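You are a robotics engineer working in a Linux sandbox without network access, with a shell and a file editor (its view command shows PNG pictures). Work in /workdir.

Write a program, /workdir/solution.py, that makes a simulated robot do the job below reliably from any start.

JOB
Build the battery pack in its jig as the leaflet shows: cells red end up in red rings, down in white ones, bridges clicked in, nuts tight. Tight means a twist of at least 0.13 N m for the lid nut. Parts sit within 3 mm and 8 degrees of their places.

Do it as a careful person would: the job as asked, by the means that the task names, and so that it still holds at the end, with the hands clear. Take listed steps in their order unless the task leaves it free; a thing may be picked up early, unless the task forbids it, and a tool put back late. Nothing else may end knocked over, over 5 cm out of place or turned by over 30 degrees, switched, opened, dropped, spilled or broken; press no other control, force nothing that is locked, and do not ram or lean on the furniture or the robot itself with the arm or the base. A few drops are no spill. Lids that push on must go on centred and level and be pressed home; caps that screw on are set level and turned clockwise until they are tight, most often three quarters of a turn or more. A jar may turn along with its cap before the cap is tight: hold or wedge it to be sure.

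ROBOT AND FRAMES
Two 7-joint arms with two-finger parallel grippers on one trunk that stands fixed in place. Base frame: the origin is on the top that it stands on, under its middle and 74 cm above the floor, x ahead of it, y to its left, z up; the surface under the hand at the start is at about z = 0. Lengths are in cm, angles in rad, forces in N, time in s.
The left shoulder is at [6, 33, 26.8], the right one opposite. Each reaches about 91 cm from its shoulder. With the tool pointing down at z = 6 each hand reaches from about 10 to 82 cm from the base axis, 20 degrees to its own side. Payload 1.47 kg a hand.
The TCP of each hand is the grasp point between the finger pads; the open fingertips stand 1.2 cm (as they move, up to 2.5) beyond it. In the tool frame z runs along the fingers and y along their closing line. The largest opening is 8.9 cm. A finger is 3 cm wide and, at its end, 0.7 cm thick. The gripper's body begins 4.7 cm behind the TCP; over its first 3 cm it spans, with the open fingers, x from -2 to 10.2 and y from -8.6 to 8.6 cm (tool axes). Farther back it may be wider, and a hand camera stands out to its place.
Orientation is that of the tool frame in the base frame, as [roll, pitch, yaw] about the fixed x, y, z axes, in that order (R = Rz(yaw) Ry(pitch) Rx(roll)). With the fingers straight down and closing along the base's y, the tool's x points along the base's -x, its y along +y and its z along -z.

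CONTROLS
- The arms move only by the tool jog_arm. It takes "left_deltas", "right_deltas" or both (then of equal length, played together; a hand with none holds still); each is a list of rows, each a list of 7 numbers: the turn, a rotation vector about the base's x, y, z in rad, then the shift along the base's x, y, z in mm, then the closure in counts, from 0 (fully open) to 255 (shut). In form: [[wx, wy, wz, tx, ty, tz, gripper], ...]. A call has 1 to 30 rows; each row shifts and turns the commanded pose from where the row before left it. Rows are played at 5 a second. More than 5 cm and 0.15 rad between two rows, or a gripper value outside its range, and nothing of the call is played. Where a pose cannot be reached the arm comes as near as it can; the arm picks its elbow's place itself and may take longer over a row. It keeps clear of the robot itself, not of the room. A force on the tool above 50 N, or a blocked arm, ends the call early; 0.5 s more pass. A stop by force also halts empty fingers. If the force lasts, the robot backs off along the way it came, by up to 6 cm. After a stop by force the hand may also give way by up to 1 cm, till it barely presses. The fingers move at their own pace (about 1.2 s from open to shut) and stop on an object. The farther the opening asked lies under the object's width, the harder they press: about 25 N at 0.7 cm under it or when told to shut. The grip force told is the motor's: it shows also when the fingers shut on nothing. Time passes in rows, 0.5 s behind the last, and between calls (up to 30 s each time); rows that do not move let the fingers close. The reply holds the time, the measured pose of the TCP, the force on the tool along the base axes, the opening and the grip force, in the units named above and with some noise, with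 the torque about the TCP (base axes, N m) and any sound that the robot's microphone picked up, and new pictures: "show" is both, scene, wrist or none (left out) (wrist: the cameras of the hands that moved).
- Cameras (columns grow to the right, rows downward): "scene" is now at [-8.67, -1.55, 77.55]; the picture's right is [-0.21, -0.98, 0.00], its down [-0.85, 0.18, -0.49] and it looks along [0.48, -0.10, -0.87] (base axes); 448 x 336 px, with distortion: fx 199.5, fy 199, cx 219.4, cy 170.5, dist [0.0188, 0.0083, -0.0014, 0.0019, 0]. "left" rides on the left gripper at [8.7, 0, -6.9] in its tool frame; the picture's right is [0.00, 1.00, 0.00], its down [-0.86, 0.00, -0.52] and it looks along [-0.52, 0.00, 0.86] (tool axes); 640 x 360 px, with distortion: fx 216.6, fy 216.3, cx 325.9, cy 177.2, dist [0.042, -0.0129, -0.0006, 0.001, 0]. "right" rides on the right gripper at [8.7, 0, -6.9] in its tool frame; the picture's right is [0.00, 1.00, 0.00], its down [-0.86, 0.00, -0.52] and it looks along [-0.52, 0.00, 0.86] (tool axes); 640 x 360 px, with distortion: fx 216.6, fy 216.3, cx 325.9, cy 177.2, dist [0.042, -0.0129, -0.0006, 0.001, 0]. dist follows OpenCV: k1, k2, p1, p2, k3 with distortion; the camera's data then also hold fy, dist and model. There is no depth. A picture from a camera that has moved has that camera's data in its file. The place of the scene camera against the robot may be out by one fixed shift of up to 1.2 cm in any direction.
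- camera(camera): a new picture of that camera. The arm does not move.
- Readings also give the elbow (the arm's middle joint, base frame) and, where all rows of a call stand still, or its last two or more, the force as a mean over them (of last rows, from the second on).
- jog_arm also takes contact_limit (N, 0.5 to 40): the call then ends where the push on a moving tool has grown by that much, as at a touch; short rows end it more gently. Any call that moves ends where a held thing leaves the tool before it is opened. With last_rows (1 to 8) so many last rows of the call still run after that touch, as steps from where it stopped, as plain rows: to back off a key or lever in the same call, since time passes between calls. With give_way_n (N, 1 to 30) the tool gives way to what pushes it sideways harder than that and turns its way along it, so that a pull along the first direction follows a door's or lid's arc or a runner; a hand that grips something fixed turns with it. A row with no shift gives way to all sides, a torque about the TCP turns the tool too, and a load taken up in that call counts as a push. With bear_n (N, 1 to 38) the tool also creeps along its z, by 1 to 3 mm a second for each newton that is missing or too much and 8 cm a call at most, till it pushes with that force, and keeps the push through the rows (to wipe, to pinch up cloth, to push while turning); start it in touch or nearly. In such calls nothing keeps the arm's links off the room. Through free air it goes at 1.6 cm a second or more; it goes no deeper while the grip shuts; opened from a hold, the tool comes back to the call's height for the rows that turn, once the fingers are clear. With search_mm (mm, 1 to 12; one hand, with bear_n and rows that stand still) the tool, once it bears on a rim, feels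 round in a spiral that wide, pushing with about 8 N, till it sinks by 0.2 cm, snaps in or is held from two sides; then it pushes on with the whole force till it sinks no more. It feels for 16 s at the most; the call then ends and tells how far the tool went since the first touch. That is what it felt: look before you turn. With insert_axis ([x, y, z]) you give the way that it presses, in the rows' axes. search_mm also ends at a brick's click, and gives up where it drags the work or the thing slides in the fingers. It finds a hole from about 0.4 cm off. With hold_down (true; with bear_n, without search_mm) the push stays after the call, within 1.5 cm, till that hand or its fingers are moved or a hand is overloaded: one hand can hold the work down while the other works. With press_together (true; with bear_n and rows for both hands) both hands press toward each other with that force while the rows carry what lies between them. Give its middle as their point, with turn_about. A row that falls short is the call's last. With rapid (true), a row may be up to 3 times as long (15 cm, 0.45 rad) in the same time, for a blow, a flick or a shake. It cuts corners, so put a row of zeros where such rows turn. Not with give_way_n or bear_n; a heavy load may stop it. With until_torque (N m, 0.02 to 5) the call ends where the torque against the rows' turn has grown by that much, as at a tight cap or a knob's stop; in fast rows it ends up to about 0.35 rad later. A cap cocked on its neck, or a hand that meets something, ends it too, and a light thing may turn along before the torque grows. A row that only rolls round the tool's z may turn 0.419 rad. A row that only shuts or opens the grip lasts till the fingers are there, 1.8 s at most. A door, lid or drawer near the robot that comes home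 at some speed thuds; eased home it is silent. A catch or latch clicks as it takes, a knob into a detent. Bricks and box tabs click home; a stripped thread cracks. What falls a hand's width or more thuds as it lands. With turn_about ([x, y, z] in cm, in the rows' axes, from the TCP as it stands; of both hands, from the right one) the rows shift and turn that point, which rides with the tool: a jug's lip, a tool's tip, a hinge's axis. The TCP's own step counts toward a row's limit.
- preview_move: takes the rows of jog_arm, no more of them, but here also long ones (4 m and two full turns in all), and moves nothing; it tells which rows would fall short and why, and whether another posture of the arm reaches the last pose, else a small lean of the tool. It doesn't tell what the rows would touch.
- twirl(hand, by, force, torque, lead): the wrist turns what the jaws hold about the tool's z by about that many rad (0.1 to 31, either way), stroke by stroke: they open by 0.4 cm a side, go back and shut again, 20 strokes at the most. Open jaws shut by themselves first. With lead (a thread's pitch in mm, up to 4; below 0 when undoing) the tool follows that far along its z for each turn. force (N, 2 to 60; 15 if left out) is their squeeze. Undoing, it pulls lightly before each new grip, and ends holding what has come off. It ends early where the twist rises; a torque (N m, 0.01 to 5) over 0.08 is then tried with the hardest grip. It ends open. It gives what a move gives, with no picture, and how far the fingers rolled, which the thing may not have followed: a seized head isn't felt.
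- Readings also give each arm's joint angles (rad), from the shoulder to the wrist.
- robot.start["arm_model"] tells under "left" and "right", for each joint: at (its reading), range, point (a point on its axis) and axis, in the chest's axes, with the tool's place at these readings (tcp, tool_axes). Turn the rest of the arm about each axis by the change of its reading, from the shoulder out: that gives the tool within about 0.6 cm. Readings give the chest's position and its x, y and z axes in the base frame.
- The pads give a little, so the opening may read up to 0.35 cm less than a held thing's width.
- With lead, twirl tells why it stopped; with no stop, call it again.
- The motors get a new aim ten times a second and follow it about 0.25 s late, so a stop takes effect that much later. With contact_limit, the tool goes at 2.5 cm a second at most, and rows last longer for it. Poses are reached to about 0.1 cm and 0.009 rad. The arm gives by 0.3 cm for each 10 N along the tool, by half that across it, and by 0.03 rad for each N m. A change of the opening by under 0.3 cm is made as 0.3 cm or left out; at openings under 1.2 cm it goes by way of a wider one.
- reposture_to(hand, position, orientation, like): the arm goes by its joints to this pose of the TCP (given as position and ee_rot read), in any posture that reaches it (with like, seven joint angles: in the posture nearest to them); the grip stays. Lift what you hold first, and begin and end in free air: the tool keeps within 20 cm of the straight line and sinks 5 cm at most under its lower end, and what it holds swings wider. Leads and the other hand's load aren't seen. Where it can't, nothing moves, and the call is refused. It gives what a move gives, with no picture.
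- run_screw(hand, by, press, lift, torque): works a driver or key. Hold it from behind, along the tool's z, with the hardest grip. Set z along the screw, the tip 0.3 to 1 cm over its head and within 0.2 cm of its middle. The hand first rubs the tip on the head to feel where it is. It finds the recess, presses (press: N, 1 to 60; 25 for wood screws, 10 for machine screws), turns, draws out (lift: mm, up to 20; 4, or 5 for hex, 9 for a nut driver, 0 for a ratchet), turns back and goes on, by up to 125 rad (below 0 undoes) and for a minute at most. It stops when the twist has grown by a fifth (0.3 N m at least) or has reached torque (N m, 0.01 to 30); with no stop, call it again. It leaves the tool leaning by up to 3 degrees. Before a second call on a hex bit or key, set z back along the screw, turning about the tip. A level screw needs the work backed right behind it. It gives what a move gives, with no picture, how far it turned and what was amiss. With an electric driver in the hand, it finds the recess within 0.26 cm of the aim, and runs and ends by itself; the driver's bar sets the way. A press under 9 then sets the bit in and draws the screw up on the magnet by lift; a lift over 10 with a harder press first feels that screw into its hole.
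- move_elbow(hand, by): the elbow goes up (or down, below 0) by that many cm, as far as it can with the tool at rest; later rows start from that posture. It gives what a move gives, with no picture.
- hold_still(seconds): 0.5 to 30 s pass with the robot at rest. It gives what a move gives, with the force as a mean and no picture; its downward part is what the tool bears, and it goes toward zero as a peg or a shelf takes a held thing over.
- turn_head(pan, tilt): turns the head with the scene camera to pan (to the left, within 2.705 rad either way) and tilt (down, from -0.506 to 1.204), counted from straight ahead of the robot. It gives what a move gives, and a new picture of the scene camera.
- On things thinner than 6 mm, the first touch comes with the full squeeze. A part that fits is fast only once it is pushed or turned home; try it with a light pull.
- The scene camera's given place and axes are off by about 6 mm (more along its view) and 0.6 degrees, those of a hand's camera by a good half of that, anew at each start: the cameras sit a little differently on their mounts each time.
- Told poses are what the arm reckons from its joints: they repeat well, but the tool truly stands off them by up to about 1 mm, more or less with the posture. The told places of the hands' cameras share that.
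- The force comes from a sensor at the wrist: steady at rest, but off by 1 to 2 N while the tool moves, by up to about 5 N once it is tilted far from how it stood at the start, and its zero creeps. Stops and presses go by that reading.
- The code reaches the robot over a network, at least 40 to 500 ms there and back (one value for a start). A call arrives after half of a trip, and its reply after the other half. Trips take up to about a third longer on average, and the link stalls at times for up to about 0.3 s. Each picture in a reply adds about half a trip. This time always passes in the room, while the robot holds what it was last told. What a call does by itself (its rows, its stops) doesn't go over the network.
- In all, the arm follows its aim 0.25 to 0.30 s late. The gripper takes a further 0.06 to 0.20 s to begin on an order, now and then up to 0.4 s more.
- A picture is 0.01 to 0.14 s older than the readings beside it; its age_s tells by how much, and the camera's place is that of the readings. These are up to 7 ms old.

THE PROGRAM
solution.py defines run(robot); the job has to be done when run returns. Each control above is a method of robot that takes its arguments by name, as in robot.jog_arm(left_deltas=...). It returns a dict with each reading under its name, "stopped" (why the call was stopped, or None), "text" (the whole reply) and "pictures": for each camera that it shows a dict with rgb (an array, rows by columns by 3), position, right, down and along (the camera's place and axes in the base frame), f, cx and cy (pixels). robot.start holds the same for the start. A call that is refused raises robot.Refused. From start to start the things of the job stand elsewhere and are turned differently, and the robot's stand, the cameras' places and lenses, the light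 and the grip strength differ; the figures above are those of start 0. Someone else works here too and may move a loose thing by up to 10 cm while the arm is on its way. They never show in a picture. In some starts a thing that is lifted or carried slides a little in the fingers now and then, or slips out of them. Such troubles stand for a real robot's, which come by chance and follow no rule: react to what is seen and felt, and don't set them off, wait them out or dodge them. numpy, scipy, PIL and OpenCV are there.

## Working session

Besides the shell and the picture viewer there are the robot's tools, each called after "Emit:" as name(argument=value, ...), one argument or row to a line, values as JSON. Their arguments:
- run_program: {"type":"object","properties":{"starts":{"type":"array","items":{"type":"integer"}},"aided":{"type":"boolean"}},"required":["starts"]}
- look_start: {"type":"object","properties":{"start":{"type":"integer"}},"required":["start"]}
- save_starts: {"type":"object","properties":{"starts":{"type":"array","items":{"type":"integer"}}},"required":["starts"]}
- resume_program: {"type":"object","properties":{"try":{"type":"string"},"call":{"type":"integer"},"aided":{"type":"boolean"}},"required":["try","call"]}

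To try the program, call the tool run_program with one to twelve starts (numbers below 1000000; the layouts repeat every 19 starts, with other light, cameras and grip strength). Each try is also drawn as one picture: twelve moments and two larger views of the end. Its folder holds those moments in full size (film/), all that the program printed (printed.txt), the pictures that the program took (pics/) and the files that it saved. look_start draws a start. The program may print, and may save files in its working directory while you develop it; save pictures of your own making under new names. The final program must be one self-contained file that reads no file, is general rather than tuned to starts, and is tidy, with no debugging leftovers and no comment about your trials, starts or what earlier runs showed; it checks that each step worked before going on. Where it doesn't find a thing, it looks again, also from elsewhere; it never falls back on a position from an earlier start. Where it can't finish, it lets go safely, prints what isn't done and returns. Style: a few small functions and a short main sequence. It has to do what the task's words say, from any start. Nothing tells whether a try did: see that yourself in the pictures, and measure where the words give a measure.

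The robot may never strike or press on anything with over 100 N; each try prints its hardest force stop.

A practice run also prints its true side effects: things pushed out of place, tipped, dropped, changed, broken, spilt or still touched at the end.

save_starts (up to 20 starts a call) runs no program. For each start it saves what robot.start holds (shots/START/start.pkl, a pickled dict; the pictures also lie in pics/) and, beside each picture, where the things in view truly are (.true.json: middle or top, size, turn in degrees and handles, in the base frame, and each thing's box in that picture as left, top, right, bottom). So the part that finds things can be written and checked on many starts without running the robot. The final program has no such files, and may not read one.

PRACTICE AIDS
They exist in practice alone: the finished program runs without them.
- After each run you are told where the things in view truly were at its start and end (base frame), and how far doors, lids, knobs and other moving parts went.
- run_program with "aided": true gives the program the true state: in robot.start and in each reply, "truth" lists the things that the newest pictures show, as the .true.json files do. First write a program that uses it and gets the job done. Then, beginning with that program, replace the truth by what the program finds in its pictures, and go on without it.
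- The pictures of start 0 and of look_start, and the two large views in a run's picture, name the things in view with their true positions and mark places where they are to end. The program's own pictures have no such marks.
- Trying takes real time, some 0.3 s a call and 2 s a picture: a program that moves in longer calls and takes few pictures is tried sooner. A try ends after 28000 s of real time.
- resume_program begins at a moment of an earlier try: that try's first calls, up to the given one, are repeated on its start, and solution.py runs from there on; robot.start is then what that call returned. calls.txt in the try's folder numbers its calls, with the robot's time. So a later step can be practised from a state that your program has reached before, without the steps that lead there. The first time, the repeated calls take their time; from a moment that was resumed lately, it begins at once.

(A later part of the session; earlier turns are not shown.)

```bash
cd /workdir && cat src/30_vision.py src/60_finding.py
```

```text
# ---------------------------------------------------------------- seeing

def tone(rgb):
    """Two hue figures and the brightness of colours that are told relative to the jig's grey."""
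    logs = np.log(np.asarray(rgb, "f4") + 0.06)
    return np.stack([logs[..., 0] - logs[..., 1], logs[..., 2] - logs[..., 1], logs.mean(-1)], -1)


TONES = {name: tone(rgb) for name, rgb in COLOURS.items()}


def likeness(tones, colour):
    """How well tones match a colour, from 0 to 1, allowing for shade and for paler or deeper hues."""
    ideal = TONES[colour]
    depth = norm(ideal[:2])
    axis = ideal[:2] / depth if depth > 0.15 else np.zeros(2)
    off = tones[..., :2] - ideal[:2]
    along = off @ axis
    across = norm(off - along[..., None] * axis)
    shade = tones[..., 2] - ideal[2]
    misfit = (along / (0.05 + 0.28 * depth)) ** 2 + (across / (0.12 + 0.08 * depth)) ** 2
    return np.exp(-0.5 * (misfit + (shade / np.where(shade < 0, 0.55, 0.4)) ** 2))


class View:
    """A picture with its camera's pose and the bodies that may hide things in it."""

    def __init__(self, picture, mount=np.eye(4), grey=None):
        axes = np.column_stack([picture[name] for name in ("right", "down", "along")])
        self.told = pose(rot(rotvec(axes)), picture["position"])
        self.camera = self.told @ mount
        self.focal = np.array([picture["f"], picture.get("fy", picture["f"])])
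        self.centre = np.array([picture["cx"], picture["cy"]])
        self.lens = np.array(picture.get("dist", np.zeros(5)), float)
        self.rgb = cv2.GaussianBlur(np.asarray(picture["rgb"], "f4"), (0, 0), 0.6)
        self.size = np.array(self.rgb.shape[1::-1])
        self.grey = np.full(3, 138.0) if grey is None else grey
        self.hand = []
        self.scene = []

    def pixels(self, points):
        """Pixels of points that are given in the camera's frame."""
        flat = np.clip(points[..., :2] / np.maximum(points[..., 2:], 1e-3), -2, 2)
        k1, k2, p1, p2, k3 = self.lens
        square = np.minimum((flat ** 2).sum(-1, keepdims=True), 3.5)
        skew = np.array([p2, p1])
        bent = flat * (1 + square * (k1 + square * (k2 + square * k3)) + 2 * flat @ skew[:, None])
        return (bent + square * skew) * self.focal + self.centre

    def project(self, points):
        return self.pixels(apply(inv(self.camera), points))

    def rays(self, pixels):
        """Directions in the base frame in which pixels look."""
        points = np.c_[(pixels - self.centre) / self.focal, np.ones(len(pixels))]
        for _ in range(5):
            points[:, :2] += (pixels - self.pixels(points)) / self.focal
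        return unit(points) @ self.camera[:3, :3].T

    def shows(self, pixels, margin=3):
        return ((pixels > margin) & (pixels < self.size - 1 - margin)).all(-1)

    def colour_at(self, pixels):
        grid = np.asarray(pixels, "f4").reshape(-1, pixels.shape[-2], 2)
        found = cv2.remap(self.rgb, grid, None, cv2.INTER_LINEAR, borderMode=cv2.BORDER_REPLICATE)
        return found.reshape(*pixels.shape[:-1], 3) / self.grey.astype("f4")

    def depth(self, rays, bodies):
        """How far each ray runs before it meets one of the bodies."""
        nearest = np.full(len(rays), np.inf)
        for shape, frame in bodies:
            eye, local = apply(inv(frame), self.camera[:3, 3]), rays @ frame[:3, :3]
            near = norm(np.cross(shape.middle - eye, local)) < shape.radius
            if near.any():
                nearest[near] = np.minimum(nearest[near], shape.cast(eye, local[near])[0])
        return nearest

    def balance(self, points):
        """Takes the plate's grey from those of the points that show it."""
        pixels = self.project(points)
        colours = self.colour_at(pixels)[self.shows(pixels)] * self.grey
        tones = tone(colours / 138)
        plain = (norm(tones[:, :2]) < 0.25) & (tones[:, 2] > -0.55)
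        if plain.sum() > 40:
            self.grey = np.median(colours[plain], 0)

    def unexplained(self, colour):
        """Two layers: how well each pixel matches the colour, and whether it is free of known bodies."""
        free = np.ones(self.rgb.shape[:2], "u1")
        for index, (shape, frame) in enumerate(self.hand + self.scene):
            for name, dims, (ring, _) in zip(shape.colours, shape.dims, shape.outlines):
                points = apply(inv(self.camera) @ frame, np.vstack([ring + Z * level for level in dims[5:]]))
                if (index < len(self.hand) or name == colour) and points[:, 2].min() > 0.5:
                    cv2.fillConvexPoly(free, cv2.convexHull(self.pixels(points).round().astype("i4")), 0)
        free = cv2.erode(free, np.ones((3, 3), "u1"))
        return np.dstack([likeness(tone(self.rgb / self.grey), colour) * free, free]).astype("f4")

    def sees(self, points, slack=0.25):
        """Which points lie in the picture with nothing known in front of them."""
        sight = points - self.camera[:3, 3]
        free = self.depth(unit(sight), self.hand + self.scene) > norm(sight) - slack
        return free & self.shows(self.project(points))


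def visible_edges(shape, view, frame):
    """Edge points of a posed shape that show in a view, their normals there and the colours to each side."""
    eye = apply(inv(frame), view.camera[:3, 3])
    points, tangents, owner = shape.rims(eye)
    sight, distance = unit(points - eye), norm(points - eye)
    across = unit(np.cross(sight, tangents)) / view.focal[0]
    hits = [shape.cast(eye, sight + across * step) for step in (-2.2, -0.7, 0.7, 2.2)]
    colour = [shape.colours[solid] for _, solid, _ in hits]
    capped = [face >= 16 for _, _, face in hits]
    crease = (capped[1] != capped[2]) & (capped[0] == capped[1]) & (capped[2] == capped[3])
    crease &= (colour[0] == colour[1]) & (colour[2] == colour[3]) & (colour[1] != "unknown")
    keep = ((colour[1] != colour[2]) | crease) & ((hits[1][1] == owner) | (hits[2][1] == owner))
    for depth, solid, _ in hits[1:3]:
        keep &= (solid == owner) | (depth > distance - 0.35)
    points, tangents, across = points[keep], tangents[keep], across[keep] * distance[keep, None]
    pixels = view.project(apply(frame, points))
    along = unit(view.project(apply(frame, points + 0.01 * tangents)) - pixels)
    normals = along[:, ::-1] * [1, -1]
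    normals *= np.sign(((view.project(apply(frame, points + across)) - pixels) * normals).sum(1))[:, None]
    free = view.sees(apply(frame, points - 2 * across)) & view.sees(apply(frame, points + 2 * across))
    return points[free], pixels[free], normals[free], colour[1][keep][free], colour[2][keep][free]


def match_edges(shape, view, frame, reach):
    """Finds each visible edge point's edge in the picture, within reach pixels along its normal."""
    points, pixels, normals, before, after = visible_edges(shape, view, frame)
    if not len(points):
        return points, pixels, normals, np.zeros(0)
    steps = np.arange(-2 * reach - 4, 2 * reach + 5) / 2
    line, along = pixels[:, None] + steps[:, None] * normals[:, None], normals[:, None, ::-1] * [1, -1]
    profile = sum(view.colour_at(line + side * along) for side in (-1, 0, 1)) / 3
    tones, roots = tone(profile), np.sqrt(profile)
    slope = norm(roots[:, 5:-3] - roots[:, 3:-5])
    fitting = np.ones_like(slope)
    for colours, own, other in ((before, tones[:, :-8], tones[:, 8:]), (after, tones[:, 8:], tones[:, :-8])):
        for colour in set(colours) - {"unknown"}:
            rows = colours == colour
            here, there = likeness(own[rows], colour), likeness(other[rows], colour)
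            contrast = np.where((before == after)[rows, None], 1, np.clip(1 + 2 * (here - there), 0.1, 1))
            fitting[rows] *= (0.1 + 0.9 * np.sqrt(here)) * contrast
    peak = np.pad((slope[:, 1:-1] >= slope[:, :-2]) & (slope[:, 1:-1] > slope[:, 2:]), ((0, 0), (1, 1)))
    merit = peak * fitting * slope / (slope + 0.08)
    best = np.clip((merit * np.exp(-0.5 * (steps[4:-4] / reach) ** 2)).argmax(1), 1, slope.shape[1] - 2)
    rows = np.arange(len(points))
    sharp = norm(profile[:, 5:-3] - profile[:, 3:-5])
    left, middle, right = (sharp[rows, best + step] for step in (-1, 0, 1))
    fine = np.clip(0.5 * (left - right) / np.minimum(left - 2 * middle + right, -1e-6), -1, 1)
    return points, pixels + (steps[best + 4] + fine / 2)[:, None] * normals, normals, merit[rows, best]


def adjust(shape, views, place, spread, reaches):
    """Fits numbers to the pictures. place(numbers) gives the shape's pose and each view's camera."""
    def misses(numbers):
        frame, cameras = place(numbers)
        return np.concatenate([((view.pixels(apply(inv(camera) @ frame, points)) - found) * normals).sum(1)
                               for view, camera, (points, found, normals, _) in zip(views, cameras, matches)])

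    numbers, spread = np.zeros(len(spread)), np.asarray(spread, float)
    free = np.flatnonzero(spread)
    for reach in reaches:
        frame, cameras = place(numbers)
        for view, camera in zip(views, cameras):
            view.camera = camera
        matches = [match_edges(shape, view, frame, reach) for view in views]
        merit = np.concatenate([match[3] for match in matches])
        if len(merit) < 8:
            return numbers, 0.0
        miss = misses(numbers)
        slopes = np.array([misses(numbers + 1e-3 * step) - miss for step in np.eye(len(spread))[free]]).T / 1e-3
        change = np.zeros(len(free))
        for scale in np.linspace(reach / 2, max(0.4, reach / 6), 5):
            weight = merit / (1 + ((miss + slopes @ change) / scale) ** 2) ** 2
            change = -np.linalg.solve(slopes.T @ (weight[:, None] * slopes) + np.diag(spread[free] ** -2),
                                      slopes.T @ (weight * miss) + numbers[free] / spread[free] ** 2)
        numbers[free] += change
    return numbers, float(np.mean(np.minimum(merit / 0.3, 1) * np.exp(-(miss + slopes @ change) ** 2)))


def fit(shape, views, frame, spread, reaches=(6, 3, 2), axes=np.eye(3)):
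    """The pose near frame that the pictures show, and the share of its edges that they bear out.

    The spread tells how freely it may shift along and turn about each of the axes.
    """
    def place(numbers):
        step = np.r_[axes @ numbers[:3], axes @ numbers[3:]]
        return nudged(frame, step, apply(frame, shape.middle)), [view.camera for view in views]

    numbers, support = adjust(shape, views, place, spread, reaches)
    return place(numbers)[0], support


def colouring(shape, views, frame):
    """How well the pictures show the shape's colours at a pose (0 to 1), and over how many pixels."""
    total = count = 0.0
    for view in views:
        corners = view.project(apply(frame, list(itertools.product(*zip(shape.low, shape.high)))))
        low, high = np.maximum(corners.min(0), 2), np.minimum(corners.max(0), view.size - 3)
        if (high - low).min() < 2:
            continue
        step = max(1.0, np.sqrt(np.prod(high - low) / 1500))
        pixels = np.mgrid[low[0]:high[0]:step, low[1]:high[1]:step].reshape(2, -1).T
        rays = view.rays(pixels)
        distance, solid, _ = shape.cast(apply(inv(frame), view.camera[:3, 3]), rays @ frame[:3, :3])
        colours = np.where(view.depth(rays, view.hand + view.scene) > distance - 0.25, shape.colours[solid], "unknown")
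        tones = tone(view.colour_at(pixels))
        for colour in set(colours) - {"unknown"}:
            total += np.minimum(likeness(tones[colours == colour], colour) / 0.4, 1).sum() * step ** 2
            count += (colours == colour).sum() * step ** 2
    return total / max(count, 1), count


# ---------------------------------------------------------------- finding things

GRAIN = 0.25                     # of the maps in which colours are sought
SURE = 0.3                       # the least merit of a fit that counts


def stencil(solid, yaw):
    """A filter that answers to a solid's outline from above, at a turn."""
    _, x, y, half_x, half_y, corner = solid[:6]
    reach = int((np.hypot(abs(x) + half_x, abs(y) + half_y) + 1) / GRAIN)
    spots = np.mgrid[-reach:reach + 1, -reach:reach + 1].transpose(1, 2, 0) * GRAIN @ rot(Z * yaw)[:2, :2]
    beyond = beyond_outline(spots[..., 0] - x, spots[..., 1] - y, half_x, half_y, corner)
    inside, round_it = beyond < 0, (beyond > 0.3) & (beyond < 1)
    return (inside / inside.sum() - 0.7 * round_it / round_it.sum()).astype("f4")


def guesses(bench, views, kind, count, middle, reach):
    """Rough poses at which the views show a kind's colours, for each way it can lie, the likeliest first."""
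    spots = np.mgrid[-reach[0]:reach[0]:GRAIN, -reach[1]:reach[1]:GRAIN, 0:1][..., 0].transpose(1, 2, 0) + middle
    spots[..., 2] = bench.ground(spots)
    layers = {colour: [view.unexplained(colour) for view in views] for colour in kind.keys}

    @functools.cache
    def heat(colour, height):
        total = sum(cv2.remap(layer, view.project(spots + Z * height).astype("f4"), None, cv2.INTER_LINEAR)
                    for view, layer in zip(views, layers[colour]))
        return total[..., 0] / (total[..., 1] + 0.3) * (spots[..., 2] < 1)

    found = []
    for rest in kind.rests:
        keys = [next(solid for solid in kind.shape.placed(rest) if solid[0] == colour) for colour in kind.keys]
        heats = [np.mean([heat(colour, round(2 * (low + share * (high - low))) / 2) for share in (0.3, 0.7)], 0)
                 for colour, *_, low, high in keys]
        yaws = np.arange(12 if abs(keys[0][3] - keys[0][4]) > 0.1 else 1) * np.pi / 12
        scores = np.array([np.mean([cv2.filter2D(layer, -1, stencil(key, yaw)) for key, layer in zip(keys, heats)], 0)
                           for yaw in yaws])
        for _ in range(count):
            turn, row, column = np.unravel_index(scores.argmax(), scores.shape)
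            found.append((scores.max(), shift(spots[row, column]) @ spin(yaws[turn]) @ rest))
            scores[:, norm(spots[..., :2] - spots[row, column, :2]) < 0.5 + max(keys[0][3:5]) * 0.6] = 0
    found.sort(key=lambda guess: -guess[0])
    return [(score, frame) for score, frame in found if score > 0.05]


def find_pack(bench, view):
    """Finds the lower holder by its rings, which are all bright in red light. Tells whether it did."""
    holder = lower_holder(["unknown"] * 6)
    spots = np.mgrid[-4:4.1:0.2, -3:3.1:0.2].transpose(1, 2, 0)
    radii = norm(spots[:, :, None] - POCKETS).min(2)
    pattern = (np.exp(-((radii - 1.12) / 0.25) ** 2) + 0.4 * (radii < 0.45)).astype("f4")
    spots = np.mgrid[-30:30:0.2, -20:20:0.2, RING_TOP:2][..., 0].transpose(1, 2, 0)
    matches = []
    for yaw in np.arange(-0.6, 0.61, 0.1):
        frame = bench.pack @ spin(yaw)
        scores = cv2.matchTemplate(view.colour_at(view.project(apply(frame, spots)))[..., 0], pattern,
                                   cv2.TM_CCOEFF_NORMED)
        row, column = np.unravel_index(scores.argmax(), scores.shape)
        matches.append((scores.max(), frame @ shift(spots[row + 20, column + 15] * [1, 1, 0])))
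    score, frame = max(matches, key=lambda match: match[0])
    if score > 0.3:
        bench.pack = fit(holder, [view], frame, (0.3, 0.3, 0, 0, 0, 0.1), (3, 2))[0]
    return score


def ring_colours(view, pack):
    """For each pocket, by how much its ring is redder than the plate."""
    rings = np.array([circle(24) * 1.12 + [x, y, RING_TOP] for x, y in POCKETS])
    return np.median(tone(view.colour_at(view.project(apply(pack, rings))))[..., 0], 1)


def calibrate(bench, arm, views):
    """Finds how the camera sits on the hand, and the pack's exact pose, from views of it from all sides."""
    def place(numbers):
        mount = arm.mount @ pose(rot(numbers[3:6]), numbers[:3])
        return bench.pack @ shift([*numbers[6:8], 0]) @ spin(numbers[8]), [view.told @ mount for view in views]

    for view in views:
        view.scene = []
    for solids, reaches in (((), (10, 5)), (bench.stack.solids, (3, 2, 2))):
        shape = Shape(PLATE_TOP, *solids, ground="mat")
        numbers, support = adjust(shape, views, place, [0.4] * 3 + [0.006] * 3 + [0.5, 0.5, 0.03], reaches)
        bench.pack = place(numbers)[0]
        arm.mount = arm.mount @ pose(rot(numbers[3:6]), numbers[:3])
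    return support


def best_views(views, shape, frame, count=3):
    """The few views that show most of a posed shape, from as near as can be."""
    points = apply(frame, shape.skin(1.0))
    worth = [view.sees(points, 0).mean() / norm(view.camera[:3, 3] - frame[:3, 3]) for view in views]
    return [views[index] for index in np.argsort(worth)[::-1][:count] if worth[index] > 0.005]


def levelled(bench, kind, frame):
    """The pose lying level on the table that is nearest to a pose, if one is near."""
    turn = frame[:3, :3]
    ups = [rest[2, :3] for rest in kind.rests]
    if kind is CELLS:
        ups.append(unit(turn[2] * [1, 1, 0]))
    up = turn @ max(ups, key=lambda up: up @ turn[2])
    level = nudged(frame, np.r_[0, 0, 0, unit(np.cross(up, Z)) * angle(up, Z)], apply(frame, kind.shape.middle))
    points = apply(level, kind.shape.skin(0.4))
    sink = (points[:, 2] - bench.ground(points)).min()
    return shift(-Z * sink) @ level if angle(up, Z) < 0.25 and abs(sink) < 0.45 else None


def examine(bench, views, kind, frame, spread, reaches):
    """Fits a part near a pose. Gives how sure that is, from 0 to 1, and its pose."""
    views = best_views(views, kind.shape, frame)
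    if not views:
        return 0.0, frame
    frame, support = fit(kind.shape, views, frame, spread, reaches)
    level = levelled(bench, kind, frame)
    if level is not None and support > 0.2:
        level, level_support = fit(kind.shape, views, level, (0.3, 0.3, 0, 0, 0, 0.1), (2, 2))
        if level_support > support - 0.06:
            frame, support = level, level_support
    return support * colouring(kind.shape, views, frame)[0], frame


def spot(bench, views, kind, count, middle, reach, log=None):
    """Adds to the bench up to so many new parts of a kind that the views show round a place."""
    for view in views:
        view.scene = bench.bodies()
    rough = guesses(bench, views, kind, count + 1, middle, reach)
    fitted = [examine(bench, views, kind, frame, (0.6, 0.6, 0.5, 0.25, 0.25, 0.25), (7, 4, 3, 2))
              for _, frame in rough[:3 * count + 3]]
    if log is not None: log += [(kind, r[0], r[1], *f) for r, f in zip(rough, fitted)]
    for merit, frame in sorted(fitted, key=lambda result: -result[0]):
        core = apply(frame, kind.shape.middles[:1])
        apart = all(shape.distance(apply(inv(other), core)) > 0 for shape, other in bench.bodies()[1:])
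        if count and merit > SURE and apart:
            bench.parts.append(Part(kind, frame))
            count -= 1
```

```bash
cd /workdir && cat src/40_arms.py src/50_bench.py src/dev.py
```

```text
# ---------------------------------------------------------------- the arms

OPEN = 8.89
CRUISE = 13.5                    # what passes above this height clears all that stands on the table
EYE, GAZE = np.array([8.7, 0, -6.9]), np.array([-0.24, 0, 0.97])    # the hand camera and its freest direction
MAST = np.array([[0, 0, 2, 5.5], [4, 0, 8, 4.5], *np.linspace([0, 0, 12, 2.5], [-16, 0, 75, 2.5], 12)])


class Trouble(Exception):
    """A step did not work."""


def gaps(balls, others):
    """The narrowest gap between two sets of balls, each ball as x, y, z and radius."""
    apart = norm(balls[..., :, None, :3] - others[..., None, :, :3])
    return (apart - balls[..., :, None, 3] - others[..., None, :, 3]).min((-1, -2))


class Chain:
    """An arm's kinematics, for many postures at once."""

    def __init__(self, model, chest):
        self.at, (self.lows, self.highs) = np.array(model["at"]), np.array(model["range"]).T
        self.points = points = apply(chest, model["point"])
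        self.axes = axes = unit(np.array(model["axis"]) @ chest[:3, :3].T)
        self.tool = chest @ pose(rot(rotvec(np.array(model["tool_axes"]).T)), model["tcp"])
        back = axes[4] * np.sign(axes[4] @ (points[3] - points[4]))
        hand = [((0, 0, -14), 5.5), ((0, -3, -7), 4), ((0, 3, -7), 4), ((8.8, 0, -7.5), 2.8), ((0, 0, 0), 2.5)]
        balls = [*((0, points[0] * [1, 1, share], 5.5) for share in (0.1, 0.35, 0.6)),
                 *((0, points[0] + side * axes[1], 5.3) for side in (-5.5, 0, 5.5)),
                 *((2, points[1] + share * (points[2] - points[1]), 6) for share in (0.4, 0.7, 1)),
                 *((3, points[3] + side * axes[3], 5.5) for side in (-4, 4)),
                 *((4, points[4] + length * back, 5.5) for length in (32, 24, 16, 8)),
                 (4, points[4], 6), (6, apply(self.tool, -22 * Z), 5),
                 *((6, apply(self.tool, centre), radius) for centre, radius in hand)]
        self.carriers, self.centres, self.radii = (np.array(column) for column in zip(*balls))

    def links(self, joints):
        """How each link has moved from the model's posture."""
        turns = ((joints - self.at)[..., None] * self.axes).reshape(-1, 3)
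        links = np.tile(np.eye(4), (len(joints), 7, 1, 1))
        links[..., :3, :3] = Rotation.from_rotvec(turns).as_matrix().reshape(-1, 7, 3, 3)
        links[..., :3, 3] = self.points - (links[..., :3, :3] @ self.points[..., None])[..., 0]
        for index in range(1, 7):
            links[:, index] = links[:, index - 1] @ links[:, index]
        return links

    def tools(self, joints):
        return self.links(joints)[:, 6] @ self.tool

    def balls(self, joints):
        """Balls that fill the arm, from its foot to its fingers."""
        links = self.links(joints)[:, self.carriers]
        centres = (links[..., :3, :3] @ self.centres[..., None])[..., 0] + links[..., :3, 3]
        return np.dstack([centres, np.tile(self.radii, (len(joints), 1))])

    def solve(self, goals, joints, rounds, easing=0.0):
        """Postures near the given ones that reach the goals, and which of them do."""
        for index in range(rounds):
            links = self.links(joints)
            tools, axes = links[:, 6] @ self.tool, (links[..., :3, :3] @ self.axes[..., None])[..., 0]
            points = (links[..., :3, :3] @ self.points[..., None])[..., 0] + links[..., :3, 3]
            miss = np.c_[(goals - tools)[:, :3, 3] / 50, rotvec(goals[:, :3, :3] @ tools[:, :3, :3].swapaxes(1, 2))]
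            slopes = np.dstack([np.cross(axes, tools[:, None, :3, 3] - points) / 50, axes])
            ease = -easing * (index < rounds - 3) * joints * [0, 0, 1, 0, 0.4, 0, 0]
            wanted = miss[..., None] - slopes.swapaxes(1, 2) @ ease[..., None]
            step = ease + (slopes @ np.linalg.solve(slopes.swapaxes(1, 2) @ slopes + 1e-4 * np.eye(6), wanted))[..., 0]
            joints = joints + step / np.maximum(abs(step).max(1, keepdims=True) / 0.4, 1)
        return joints, norm(miss) < 0.01

    def postures(self, goals):
        """Postures with the elbow up that reach the goals, and which of them do."""
        wrists = goals[:, :3, 3] - 25 * goals[:, :3, 2] - self.points[0]
        joints = np.tile([0, -0.1, 0, 2.2, 0, 1.0, 0], (len(goals), 1))
        joints[:, 0] = np.arctan2(wrists[:, 1], wrists[:, 0]) * self.axes[0, 2]
        left = self.tools(joints)[:, :3, :3].swapaxes(1, 2) @ goals[:, :3, :3]
        turn = np.arctan2(left[:, 1, 0] - left[:, 0, 1], left[:, 0, 0] + left[:, 1, 1])
        joints[:, 6] = turn * np.sign(self.axes[6] @ self.tool[:3, 2])
        joints, reached = self.solve(goals, joints, 16, easing=0.7)
        joints[:, 6] = (joints[:, 6] + np.pi) % (2 * np.pi) - np.pi
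        return joints, reached

    def strain(self, joints, others):
        """How awkward each posture is: inf where a joint is at its end or the arm would meet something."""
        balls = self.balls(joints)
        play = np.minimum(joints - self.lows, self.highs - joints)
        room = np.minimum.reduce([gaps(balls[:, 15:], balls[:, :8]), gaps(balls[:, 6:], others),
                                  (balls[:, 6:18, 2] - balls[:, 6:18, 3]).min(1) - 8])
        strain = 3 * np.exp(-play / 0.12).sum(1) + 3 * np.exp(-np.maximum(room, 0) / 1.5)
        elbow, wrist = balls[:, 9:11, :3].mean(1) - self.points[0], balls[:, 15, :3] - self.points[0]
        strain += ((elbow * unit(np.cross(Z, wrist))).sum(1) / 14) ** 2 + 0.2 * joints[:, 4] ** 2
        strain += 2 * np.maximum(0, -0.6 - joints[:, 1]) ** 2 + 3 * np.maximum(0, 0.7 - joints[:, 3])
        return np.where((play.min(1) > 0.07) & (room > 0), strain, np.inf)


class Arm:
    """One arm with its hand and camera. Both arms share the dict of the latest readings."""

    def __init__(self, robot, side, readings):
        self.robot, self.side, self.readings = robot, side, readings
        chest = pose(np.array(readings["chest axes"]).T, readings["chest position"])
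        self.chain = Chain(readings["arm_model"][side], chest)
        self.outward = np.sign(self.chain.points[0, 1])
        self.mount, self.grey = np.eye(4), None
        self.closure = 0
        self.other = None
        self.load = None         # the held shape and its pose in the tool frame

    def read(self, name):
        return np.array(self.readings[f"{self.side}_{name}"])

    @property
    def tool(self):
        return pose(Rotation.from_euler("xyz", self.read("ee_rot")).as_matrix(), self.read("position"))

    @property
    def joints(self):
        return self.read("joint angles")[None]

    @property
    def width(self):
        return float(self.read("gripper_width"))

    @property
    def hand(self):
        return gripper(round(self.width, 1))

    @property
    def rest(self):
        """A tool pose out of the other arm's way."""
        swing = (1.0 if self.outward > 0 else -0.25) * self.chain.axes[0, 2]
        joints = np.array([[swing, -0.3, 0, 1.85, 0, 1.6, np.clip(self.joints[0, 6], -2, 2)]])
        return self.chain.tools(joints)[0]

    def balls(self):
        return self.chain.balls(self.joints)[0]

    def hull(self):
        """Points on the hand and its load, in the tool frame."""
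        load = [apply(self.load[1], self.load[0].skin(1.0))] if self.load else []
        return np.vstack([gripper(OPEN).skin(2.0), self.hand.skin(2.0), *load])

    def call(self, control, **arguments):
        reply = getattr(self.robot, control)(**arguments)
        self.readings.update({"pictures": {}, **reply})
        return reply

    def play(self, steps, show="none", **options):
        """Plays steps of turn and shift. Tells why they were stopped, if they were."""
        rows = [[*map(float, step * np.repeat([1, 10], 3)), self.closure] for step in steps]
        while rows:
            deltas, rows = {f"{self.side}_deltas": rows[:30]}, rows[30:]
            stopped = self.call("jog_arm", **deltas, show="none" if rows else show, **options)["stopped"]
            if stopped:
                return stopped
        return None

    def glide(self, *frames, pace=4.0, **options):
        """Moves the tool through poses in straight lines, by at most pace cm a row."""
        steps = []
        for last, frame in zip((self.tool, *frames), frames):
            step = np.r_[rotvec(frame[:3, :3] @ last[:3, :3].T), (frame - last)[:3, 3]]
            count = int(max(norm(step[:3]) / 0.145, norm(step[3:]) / pace)) + 1
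            steps += [step / count] * count
        return self.play(steps + [np.zeros(6)], **options)

    def aim_width(self, width):
        """Sets the opening that the next rows ask for; 0 shuts the fingers."""
        self.closure = int(np.clip(round(253.3 * (1 - width / OPEN)), 0, 255)) if width else 255

    def set_width(self, width, **options):
        self.aim_width(width)
        return self.play([np.zeros(6)] * 2, **options)

    def reposture(self, frame, joints):
        turn = Rotation.from_matrix(frame[:3, :3]).as_euler("xyz")
        return self.call("reposture_to", hand=self.side, position=frame[:3, 3].tolist(), orientation=turn.tolist(),
                         like=joints.tolist())["stopped"]


# ---------------------------------------------------------------- the bench, and moving and looking over it

class Bench:
    """What is known of the table: the pack's pose, what is built into it and what lies loose."""

    def __init__(self):
        self.pack = shift((28, 0, PLATE)) @ spin(-np.pi / 2)     # where to look first
        self.stack = None
        self.parts = []

    def ground(self, points):
        """Height of the table under points, with room kept round the leaflet, the bag and the walls."""
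        along, ahead, _ = np.moveaxis(apply(inv(self.pack), points), -1, 0)
        height = np.where((abs(along) < 30) & (abs(ahead) < 12), PLATE, 0.0)
        height = np.where((abs(along) < 33) & (ahead > 16.5), np.minimum((ahead - 14.5) * 1.4, 28), height)
        height = np.where((along > 38) & (abs(ahead - 4) < 14), 13, height)
        return np.where((along > 63) | (ahead > 38), 40, height)

    def surroundings(self, arm):
        """Balls that an arm has to keep off: the mast, the wall to the right and the other arm."""
        return np.vstack([MAST, [*apply(self.pack, (1059, 0, 30)), 1000], arm.other.balls()])

    def bodies(self, without=None):
        fixed = [(JIG, self.pack), (self.stack, self.pack)] if self.stack else []
        return fixed + [(part.kind.shape, part.frame) for part in self.parts if part is not without]


def aloft(bench, arm, frame, extra=0.0):
    """The pose raised until the hand and its load clear everything on the table."""
    points = apply(frame, arm.hull())
    lift = (np.maximum(bench.ground(points) + 3, CRUISE) + extra - points[:, 2]).max()
    return shift(Z * max(lift, 0)) @ frame


def route(bench, arm, goal):
    """Poses up, across and over the goal, the posture there, and whether the arm follows them with ease."""
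    start, end = aloft(bench, arm, arm.tool), aloft(bench, arm, goal)
    first = arm.chain.solve(start[None], arm.joints, 10, easing=0.5)[0][0]
    (last,), (reached,) = arm.chain.postures(end[None])
    if not reached:
        raise Trouble("a pose is out of reach")
    between = arm.chain.tools(np.linspace(first, last, int(abs(last - first).max() / 0.28) + 2))[1:-1]
    frames = [start, *(aloft(bench, arm, frame) for frame in between), end]
    postures = [arm.joints]
    for frame in (*frames, goal):
        postures.append(arm.chain.solve(frame[None], postures[-1], 4)[0])
    others = bench.surroundings(arm)
    strains = arm.chain.strain(np.vstack(postures[2:]), others)
    best = arm.chain.strain(arm.chain.postures(goal[None])[0], others)[0]
    return frames, last, np.isfinite(strains).all() and strains[-1] < best + 2


def travel(bench, arm, goal, via=(), **options):
    """Takes the tool through the via poses and then over everything to the goal."""
    if via:
        check(arm.glide(*via))
    frames, posture, easy = route(bench, arm, goal)
    if not easy:
        check(arm.glide(aloft(bench, arm, frames[0], 5)))
        check(arm.reposture(aloft(bench, arm, frames[-1], 5), posture))
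        frames = frames[-1:]
    check(arm.glide(frames[0], *frames, frames[-1], goal, **options))
    if norm((arm.tool - goal)[:3, 3]) > 0.7 or norm(rotvec(arm.tool[:3, :3] @ goal[:3, :3].T)) > 0.07:
        raise Trouble("the arm fell short of a pose")


def check(stopped):
    if stopped:
        raise Trouble(stopped)


def vantage(bench, arm, target, distance, yaw):
    """An easy tool pose whose camera has a clear view of the target from about that distance and side."""
    choices = list(itertools.product((0, -0.4, 0.4, -0.8, 0.8, -1.6, 1.6), (0.15, -0.1, 0.4, -0.35, 0.6)))
    frames = []
    for swing, tilt in choices:
        turn = rot(Z * (yaw + swing)) @ DOWN @ rot(Y * tilt)
        frames.append(aloft(bench, arm, pose(turn, target - turn @ (EYE + distance * GAZE))))
    joints, reached = arm.chain.postures(np.array(frames))
    strains = np.where(reached, arm.chain.strain(joints, bench.surroundings(arm)), np.inf)
    costs = strains + abs(np.array(choices) - [0, 0.15]) @ [4, 4]
    if np.isinf(costs.min()):
        raise Trouble("there is no view of a place")
    return frames[costs.argmin()]


def picture(bench, arm):
    """The view of the arm's camera, from the last reply if that has one."""
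    pictures = arm.readings["pictures"] or arm.call("camera", camera=arm.side)["pictures"]
    view = View(pictures[arm.side], arm.mount, arm.grey)
    view.hand = [(arm.hand, arm.tool)]
    view.scene = bench.bodies()
    view.balance(apply(bench.pack, np.mgrid[-29:30, -11:12, 0:1].reshape(3, -1).T))
    arm.grey = view.grey
    return view


def look(bench, arm, target, distance, yaw):
    travel(bench, arm, vantage(bench, arm, target, distance, yaw), show="wrist")
    return picture(bench, arm)


import pickle, time
def run(robot):
    rd=dict(robot.start); L,R=Arm(robot,'left',rd),Arm(robot,'right',rd); L.other,R.other=R,L; b=Bench(); S=[]; t0=time.time()
    def keep(a,tag):
        S.append(dict(tag=tag,cam=a.side,pic=rd['pictures'][a.side],st={k:v for k,v in rd.items() if k not in('pictures','text')},truth=rd.get('truth')))

    pass
    try:
        travel(b,L,L.rest)
        look(b,R,np.array([30,-4,0]),40,0); keep(R,'first')
        t=rd['truth']; t=t['things'] if isinstance(t,dict) else t
        P=[x for x in t if x['name'].startswith('lower')][0]; P=P.get('centre',P.get('middle')); b.pack=shift([*P[:2],.8])@spin(-np.pi/2)
        for a in (R,L):
            s=a.outward
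            for uv,d,yaw in [((0,-2),30,0),((-s*8,0),24,s*np.pi/2),((-s*14,-12),30,np.pi*s),((-s*3,0),25,-s*np.pi/2)]:
                look(b,a,apply(b.pack,[*uv,1]),d,yaw); keep(a,'cal')
            if a is R: travel(b,R,R.rest)
    finally:
        pickle.dump(S,open('shots.pkl','wb')); print('real',round(time.time()-t0))
```

```bash
cd /workdir && cat t10.py t16.py off.py sim.py
```

```text
from off import *
import glob,time
def views_of(run,b,mounts=None):
    out=[]
    for s in load(run):
        v=View(s['pic'],mounts[s['cam']] if mounts else np.eye(4)); v.hand=[(gripper(round(s['st'][s['cam']+'_gripper_width'],1)),tool_of(s))]; v.cam=s['cam']; v.truth=s['truth']
        v.balance(apply(b.pack, np.mgrid[-29:30, -11:12, 0:1].reshape(3, -1).T)); v.scene=b.bodies(); out.append(v)
    return out
RUNS=[r.split('/')[1] for r in sorted(glob.glob('runs/01[12]_*'))]
if __name__=='__main__':
  for run in RUNS:
    b=Bench(); V=views_of(run,b); t0=time.time()
    P=[x for x in V[0].truth if x['name'].startswith('lower')][0]['centre']
    G=guesses(b,V[:1],LOWERS,3,np.array([31,-4,0]),(12,22)); t1=time.time(); o=[]
    for sc,f in G:
        f[2,3]=.8; f,sup=fit(LOWERS.shape,V[:1],f,(1,1,0.3,0,0,.2),(8,4,2)); c=colouring(LOWERS.shape,V[:1],f)[0]; o.append((sup*c,sc,sup,c,f))
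    o.sort(key=lambda x:-x[0])
    print(run,V[0].grey.round(),f'{t1-t0:.1f} {time.time()-t1:.1f}',*[f"| {sc:.2f} {sup:.2f} {c:.2f} {(f[:2,3]-P[:2]).round(1)} {np.degrees(heading(f[:3,0])):.0f}" for _,sc,sup,c,f in o[:3]])
from t10 import *
import sys
M=pickle.load(open('mounts.pkl','rb'))
KIND={'pack cell':CELLS,'upper cell holder':UPPERS,'contact bridge':BRIDGES,'protection board':BOARDS,'pack lid':LIDS,'lid nut':NUTS}
def alltruth(V):
    T={}
    for v in V:
        for t in v.truth:
            if t['name'] in KIND: T[(t['name'],*np.round(t['centre']))]=t
    return list(T.values())
def tilt(f): return np.degrees(angle(f[:3,2],Z))
def go(run,verbose=None):
    b=Bench(); b.pack=M[run]['pack']; b.stack=lower_holder(['red','white']*3); V=views_of(run,b,M[run]); T=alltruth(V); t0=time.time(); log=[]
    for kind,n in((UPPERS,1),(LIDS,1),(BOARDS,1),(CELLS,6),(BRIDGES,3),(NUTS,2)): spot(b,V,kind,n,apply(b.pack,[0,-9,0]),(28,42),log)
    o=[]
    for t in T:
        c=[p for p in b.parts if p.kind is KIND[t['name']]]; p=min(c,key=lambda p:norm(p.middle-t['centre']),default=None)
        e=norm(p.middle-t['centre']) if p else 99; m=[l[3] for l in log if p and l[4] is p.frame]
        if e>.25 or abs(tilt(p.frame)-t['tilt'])>4 or m[0]<.45: o.append(f"{KIND[t['name']].name} {t['centre']} t{t['tilt']}: "+(f"e={e:.2f} t{tilt(p.frame):.0f} m={m[0]:.2f}" if e<3 else 'MISSED'))
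    false=[f'{l[0].name} {l[3]:.2f}' for l in log if l[3]>.2 and min([norm(apply(l[4],l[0].shape.middle)-t['centre']) for t in T if KIND[t['name']] is l[0]],default=9)>1.5]
    print(run[-2:],f'{time.time()-t0:.0f}s',len(b.parts),'; '.join(o),'FALSE' if false else '',*false,flush=True)
    for l in log:
        if l[0].name==verbose: print(f'  {l[1]:.2f}',apply(l[2],l[0].shape.middle),f't{tilt(l[2]):.0f} -> {l[3]:.2f}',apply(l[4],l[0].shape.middle),f't{tilt(l[4]):.0f}')
    return b,V,log
if __name__=='__main__':
    from multiprocessing import Pool
    if len(sys.argv)>1: go([r for r in RUNS if r.endswith(sys.argv[1])][0],sys.argv[2])
    else: 
        def f(r): go(r)
        Pool(2).map(f,RUNS,1)
from lib import *
import pickle
np.set_printoptions(precision=3,suppress=True,linewidth=200)
def draw(items,out,cols=4,sc=3,half=70):
    """items: list of (view,[(shape,frame)],label)"""
    ims=[]
    for view,bodies,label in items:
        c=view.project(apply(bodies[0][1],bodies[0][0].middle)); 
        cs=view.project(apply(bodies[0][1],list(itertools.product(*zip(bodies[0][0].low,bodies[0][0].high)))))
        h=float(np.clip(abs(cs-c).max()*1.15,22,170)); S=half*sc/h
        M=np.array([[-S,0,half*sc+S*c[0]],[0,-S,half*sc+S*c[1]]])
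        im=cv2.warpAffine(np.clip(view.rgb[:,:,::-1],0,255).astype('u1'),M,(2*half*sc,2*half*sc),flags=cv2.INTER_CUBIC)
        for shape,frame in bodies:
            for p in visible_edges(shape,view,frame)[1]:
                q=M@np.r_[p,1]; cv2.circle(im,(int(q[0]*16),int(q[1]*16)),12,(0,255,0),-1,cv2.LINE_AA,4)
        cv2.putText(im,str(label),(3,14),0,.5,(0,255,255),1); ims.append(im)
    while len(ims)%cols: ims.append(np.zeros_like(ims[0]))
    cv2.imwrite(out,np.vstack([np.hstack(ims[i:i+cols]) for i in range(0,len(ims),cols)]))
def load(run): return pickle.load(open(f'runs/{run}/shots.pkl','rb'))
def grey_of(view,L):
    g=np.mgrid[-11:11.1:1,-29:29.1:1].reshape(2,-1).T; P=np.c_[g+L,np.full(len(g),.8)]; ok=view.sees(P)
    view.grey=np.ones(3)
    view.grey=np.median(view.colour_at(view.project(P[ok])),0) if ok.sum()>30 else np.full(3,138.)
def tool_of(shot,side=None):
    side=side or shot['cam']; st=shot['st']
    return pose(Rotation.from_euler('xyz',st[side+'_ee_rot']).as_matrix(),st[side+'_position'])
def mkview(shot,x,L):
    v=View(shot['pic'],pose(rot(x[3:6]),x[:3])); v.hand=[(gripper(shot['st'][shot['cam']+'_gripper_width']),tool_of(shot))]; grey_of(v,L); return v
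def dims_report(shape,obs,reach=2):
    """obs: list of (views,frame). Jointly re-fit poses and per-solid dims (linear), print corrections."""
    nS=len(shape.solids); rows=[];rhs=[];w=[];col={}
    for k,(views,frame) in enumerate(obs):
        for v in views:
            P,found,n,merit=match_edges(shape,v,frame,reach)
            if not len(P): continue
            eye=apply(inv(frame),v.camera[:3,3]); AP,AT,own=shape.rims(eye)
            j=[int(np.argmin(norm(AP-p))) for p in P]; own=own[j]; T=AT[j]
            px=v.project(apply(frame,P)); J=np.stack([((v.project(apply(frame,P+1e-3*e))-px)*n).sum(1)/1e-3 for e in np.eye(3)],1)
            for p,t,o,Jr,r,m in zip(P,T,own,J,((found-px)*n).sum(1),merit):
                a=np.zeros(nS*6+6*len(obs)); d=shape.dims[o]; s=np.sign(p[:2]-d[:2]); rad=d[4]==d[2]==d[3]
                a[o*6:o*6+2]=Jr[:2]
                if rad: a[o*6+2]=Jr[:2]@unit(p[:2]-d[:2])
                else: a[o*6+2:o*6+4]=Jr[:2]*s
                if abs(t[2])<.5: a[o*6+(5 if abs(p[2]-d[6])<1e-6 else 4)]=Jr[2]
                a[nS*6+6*k:nS*6+6*k+6]=np.r_[Jr,np.cross(p,Jr)]
                rows.append(a);rhs.append(r);w.append(m)
            for cs,sg in zip(visible_edges(shape,v,frame)[3:],(-1,1)):
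                c=v.colour_at(found+sg*2.2*n)
                for name in set(cs): col.setdefault(name,[]).append(c[cs==name])
    A=np.array(rows);b=np.array(rhs);w=np.array(w);x=np.zeros(A.shape[1]); pr=np.r_[np.tile([.1,.1,.3,.3,.3,.3],nS),np.tile([.3,.3,.02,.003,.003,.02],len(obs))]
    for sc in (1,.7,.5,.5):
        ww=w/(1+((A@x-b)/sc)**2)**2; H=A.T@(ww[:,None]*A)+np.diag(pr**-2.)*.1; x=np.linalg.solve(H,A.T@(ww*b))
    sd=np.sqrt(np.diag(np.linalg.inv(H))*.1)
    for o,s in enumerate(shape.solids):
        d=shape.dims[o][[0,1,2,3,5,6]]+x[o*6:o*6+6]
        print('  ',s[0].ljust(7),' '.join(f'{v:6.2f}' if e<.06 else '   -  ' for v,e in zip(d,sd[o*6:o*6+6])))
    print('   rms',np.median(abs(A@x-b)).round(2),{str(k):np.median(np.vstack(c),0).round(2).tolist() for k,c in col.items() if k!='unknown'})
"""kinematic stand-in robot for offline dry runs"""
from lib import *
import pickle,re
np.set_printoptions(precision=2,suppress=True,linewidth=200)
def truth(n):
    out=[];cur=None
    for l in open('/workdir/truth_all.txt'):
        if l.startswith('=='): cur=int(l.split()[2]); continue
        if cur==n:
            v=[float(x) for x in re.findall(r'-?\d+\.?\d*',l[17:])]; out.append((l[3:17].strip(),np.array(v[:3]),v[6],v[7],v[8:]))
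    return out
class Fake:
    class Refused(Exception): pass
    def __init__(s,n):
        s.start=pickle.load(open(f'/workdir/shots/{n}/start.pkl','rb')); s.rd=dict(s.start); s.t=0; s.log=[]
        s.A={k:Arm(None,k,s.rd) for k in('left','right')}; s.q={k:a.joints for k,a in s.A.items()}; s.cmd={k:a.chain.tools(s.q[k])[0] for k,a in s.A.items()}; s.worst=0
    def out(s,stopped=None):
        o={}
        for k,a in s.A.items():
            T=a.chain.tools(s.q[k])[0]; o[k+'_position']=T[:3,3]; o[k+'_ee_rot']=Rotation.from_matrix(T[:3,:3]).as_euler('xyz'); o[k+'_joint angles']=s.q[k][0]
        s.rd.update(o); return dict(o,stopped=stopped,clock=s.t,pictures=s.start['pictures'],text='',left_gripper_width=s.rd['left_gripper_width'],right_gripper_width=s.rd['right_gripper_width'])
    def jog_arm(s,left_deltas=None,right_deltas=None,**kw):
        k,rows=('left',left_deltas) if left_deltas else ('right',right_deltas); a=s.A[k]; o=s.A['left' if k=='right' else 'right']
        for r in rows:
            r=np.array(r); assert norm(r[:3])<=.15 and norm(r[3:6])<=50
            s.cmd[k]=pose(rot(r[:3])@s.cmd[k][:3,:3],s.cmd[k][:3,3]+r[3:6]/10); s.q[k]=a.chain.solve(s.cmd[k][None],s.q[k],3)[0]; s.t+=.2
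            st=a.chain.strain(s.q[k],np.vstack([MAST,o.balls()]))[0]; s.worst=max(s.worst,st)
        s.rd[k+'_gripper_width']=max(0,OPEN*(1-r[6]/253.3)); s.t+=1; return s.out()
    def reposture_to(s,hand,position,orientation,like):
        s.q[hand]=np.array(like)[None]; s.cmd[hand]=s.A[hand].chain.tools(s.q[hand])[0]; s.t+=6; s.log.append('REPOST'); return s.out()
    def camera(s,camera): s.t+=1; return s.out()
```

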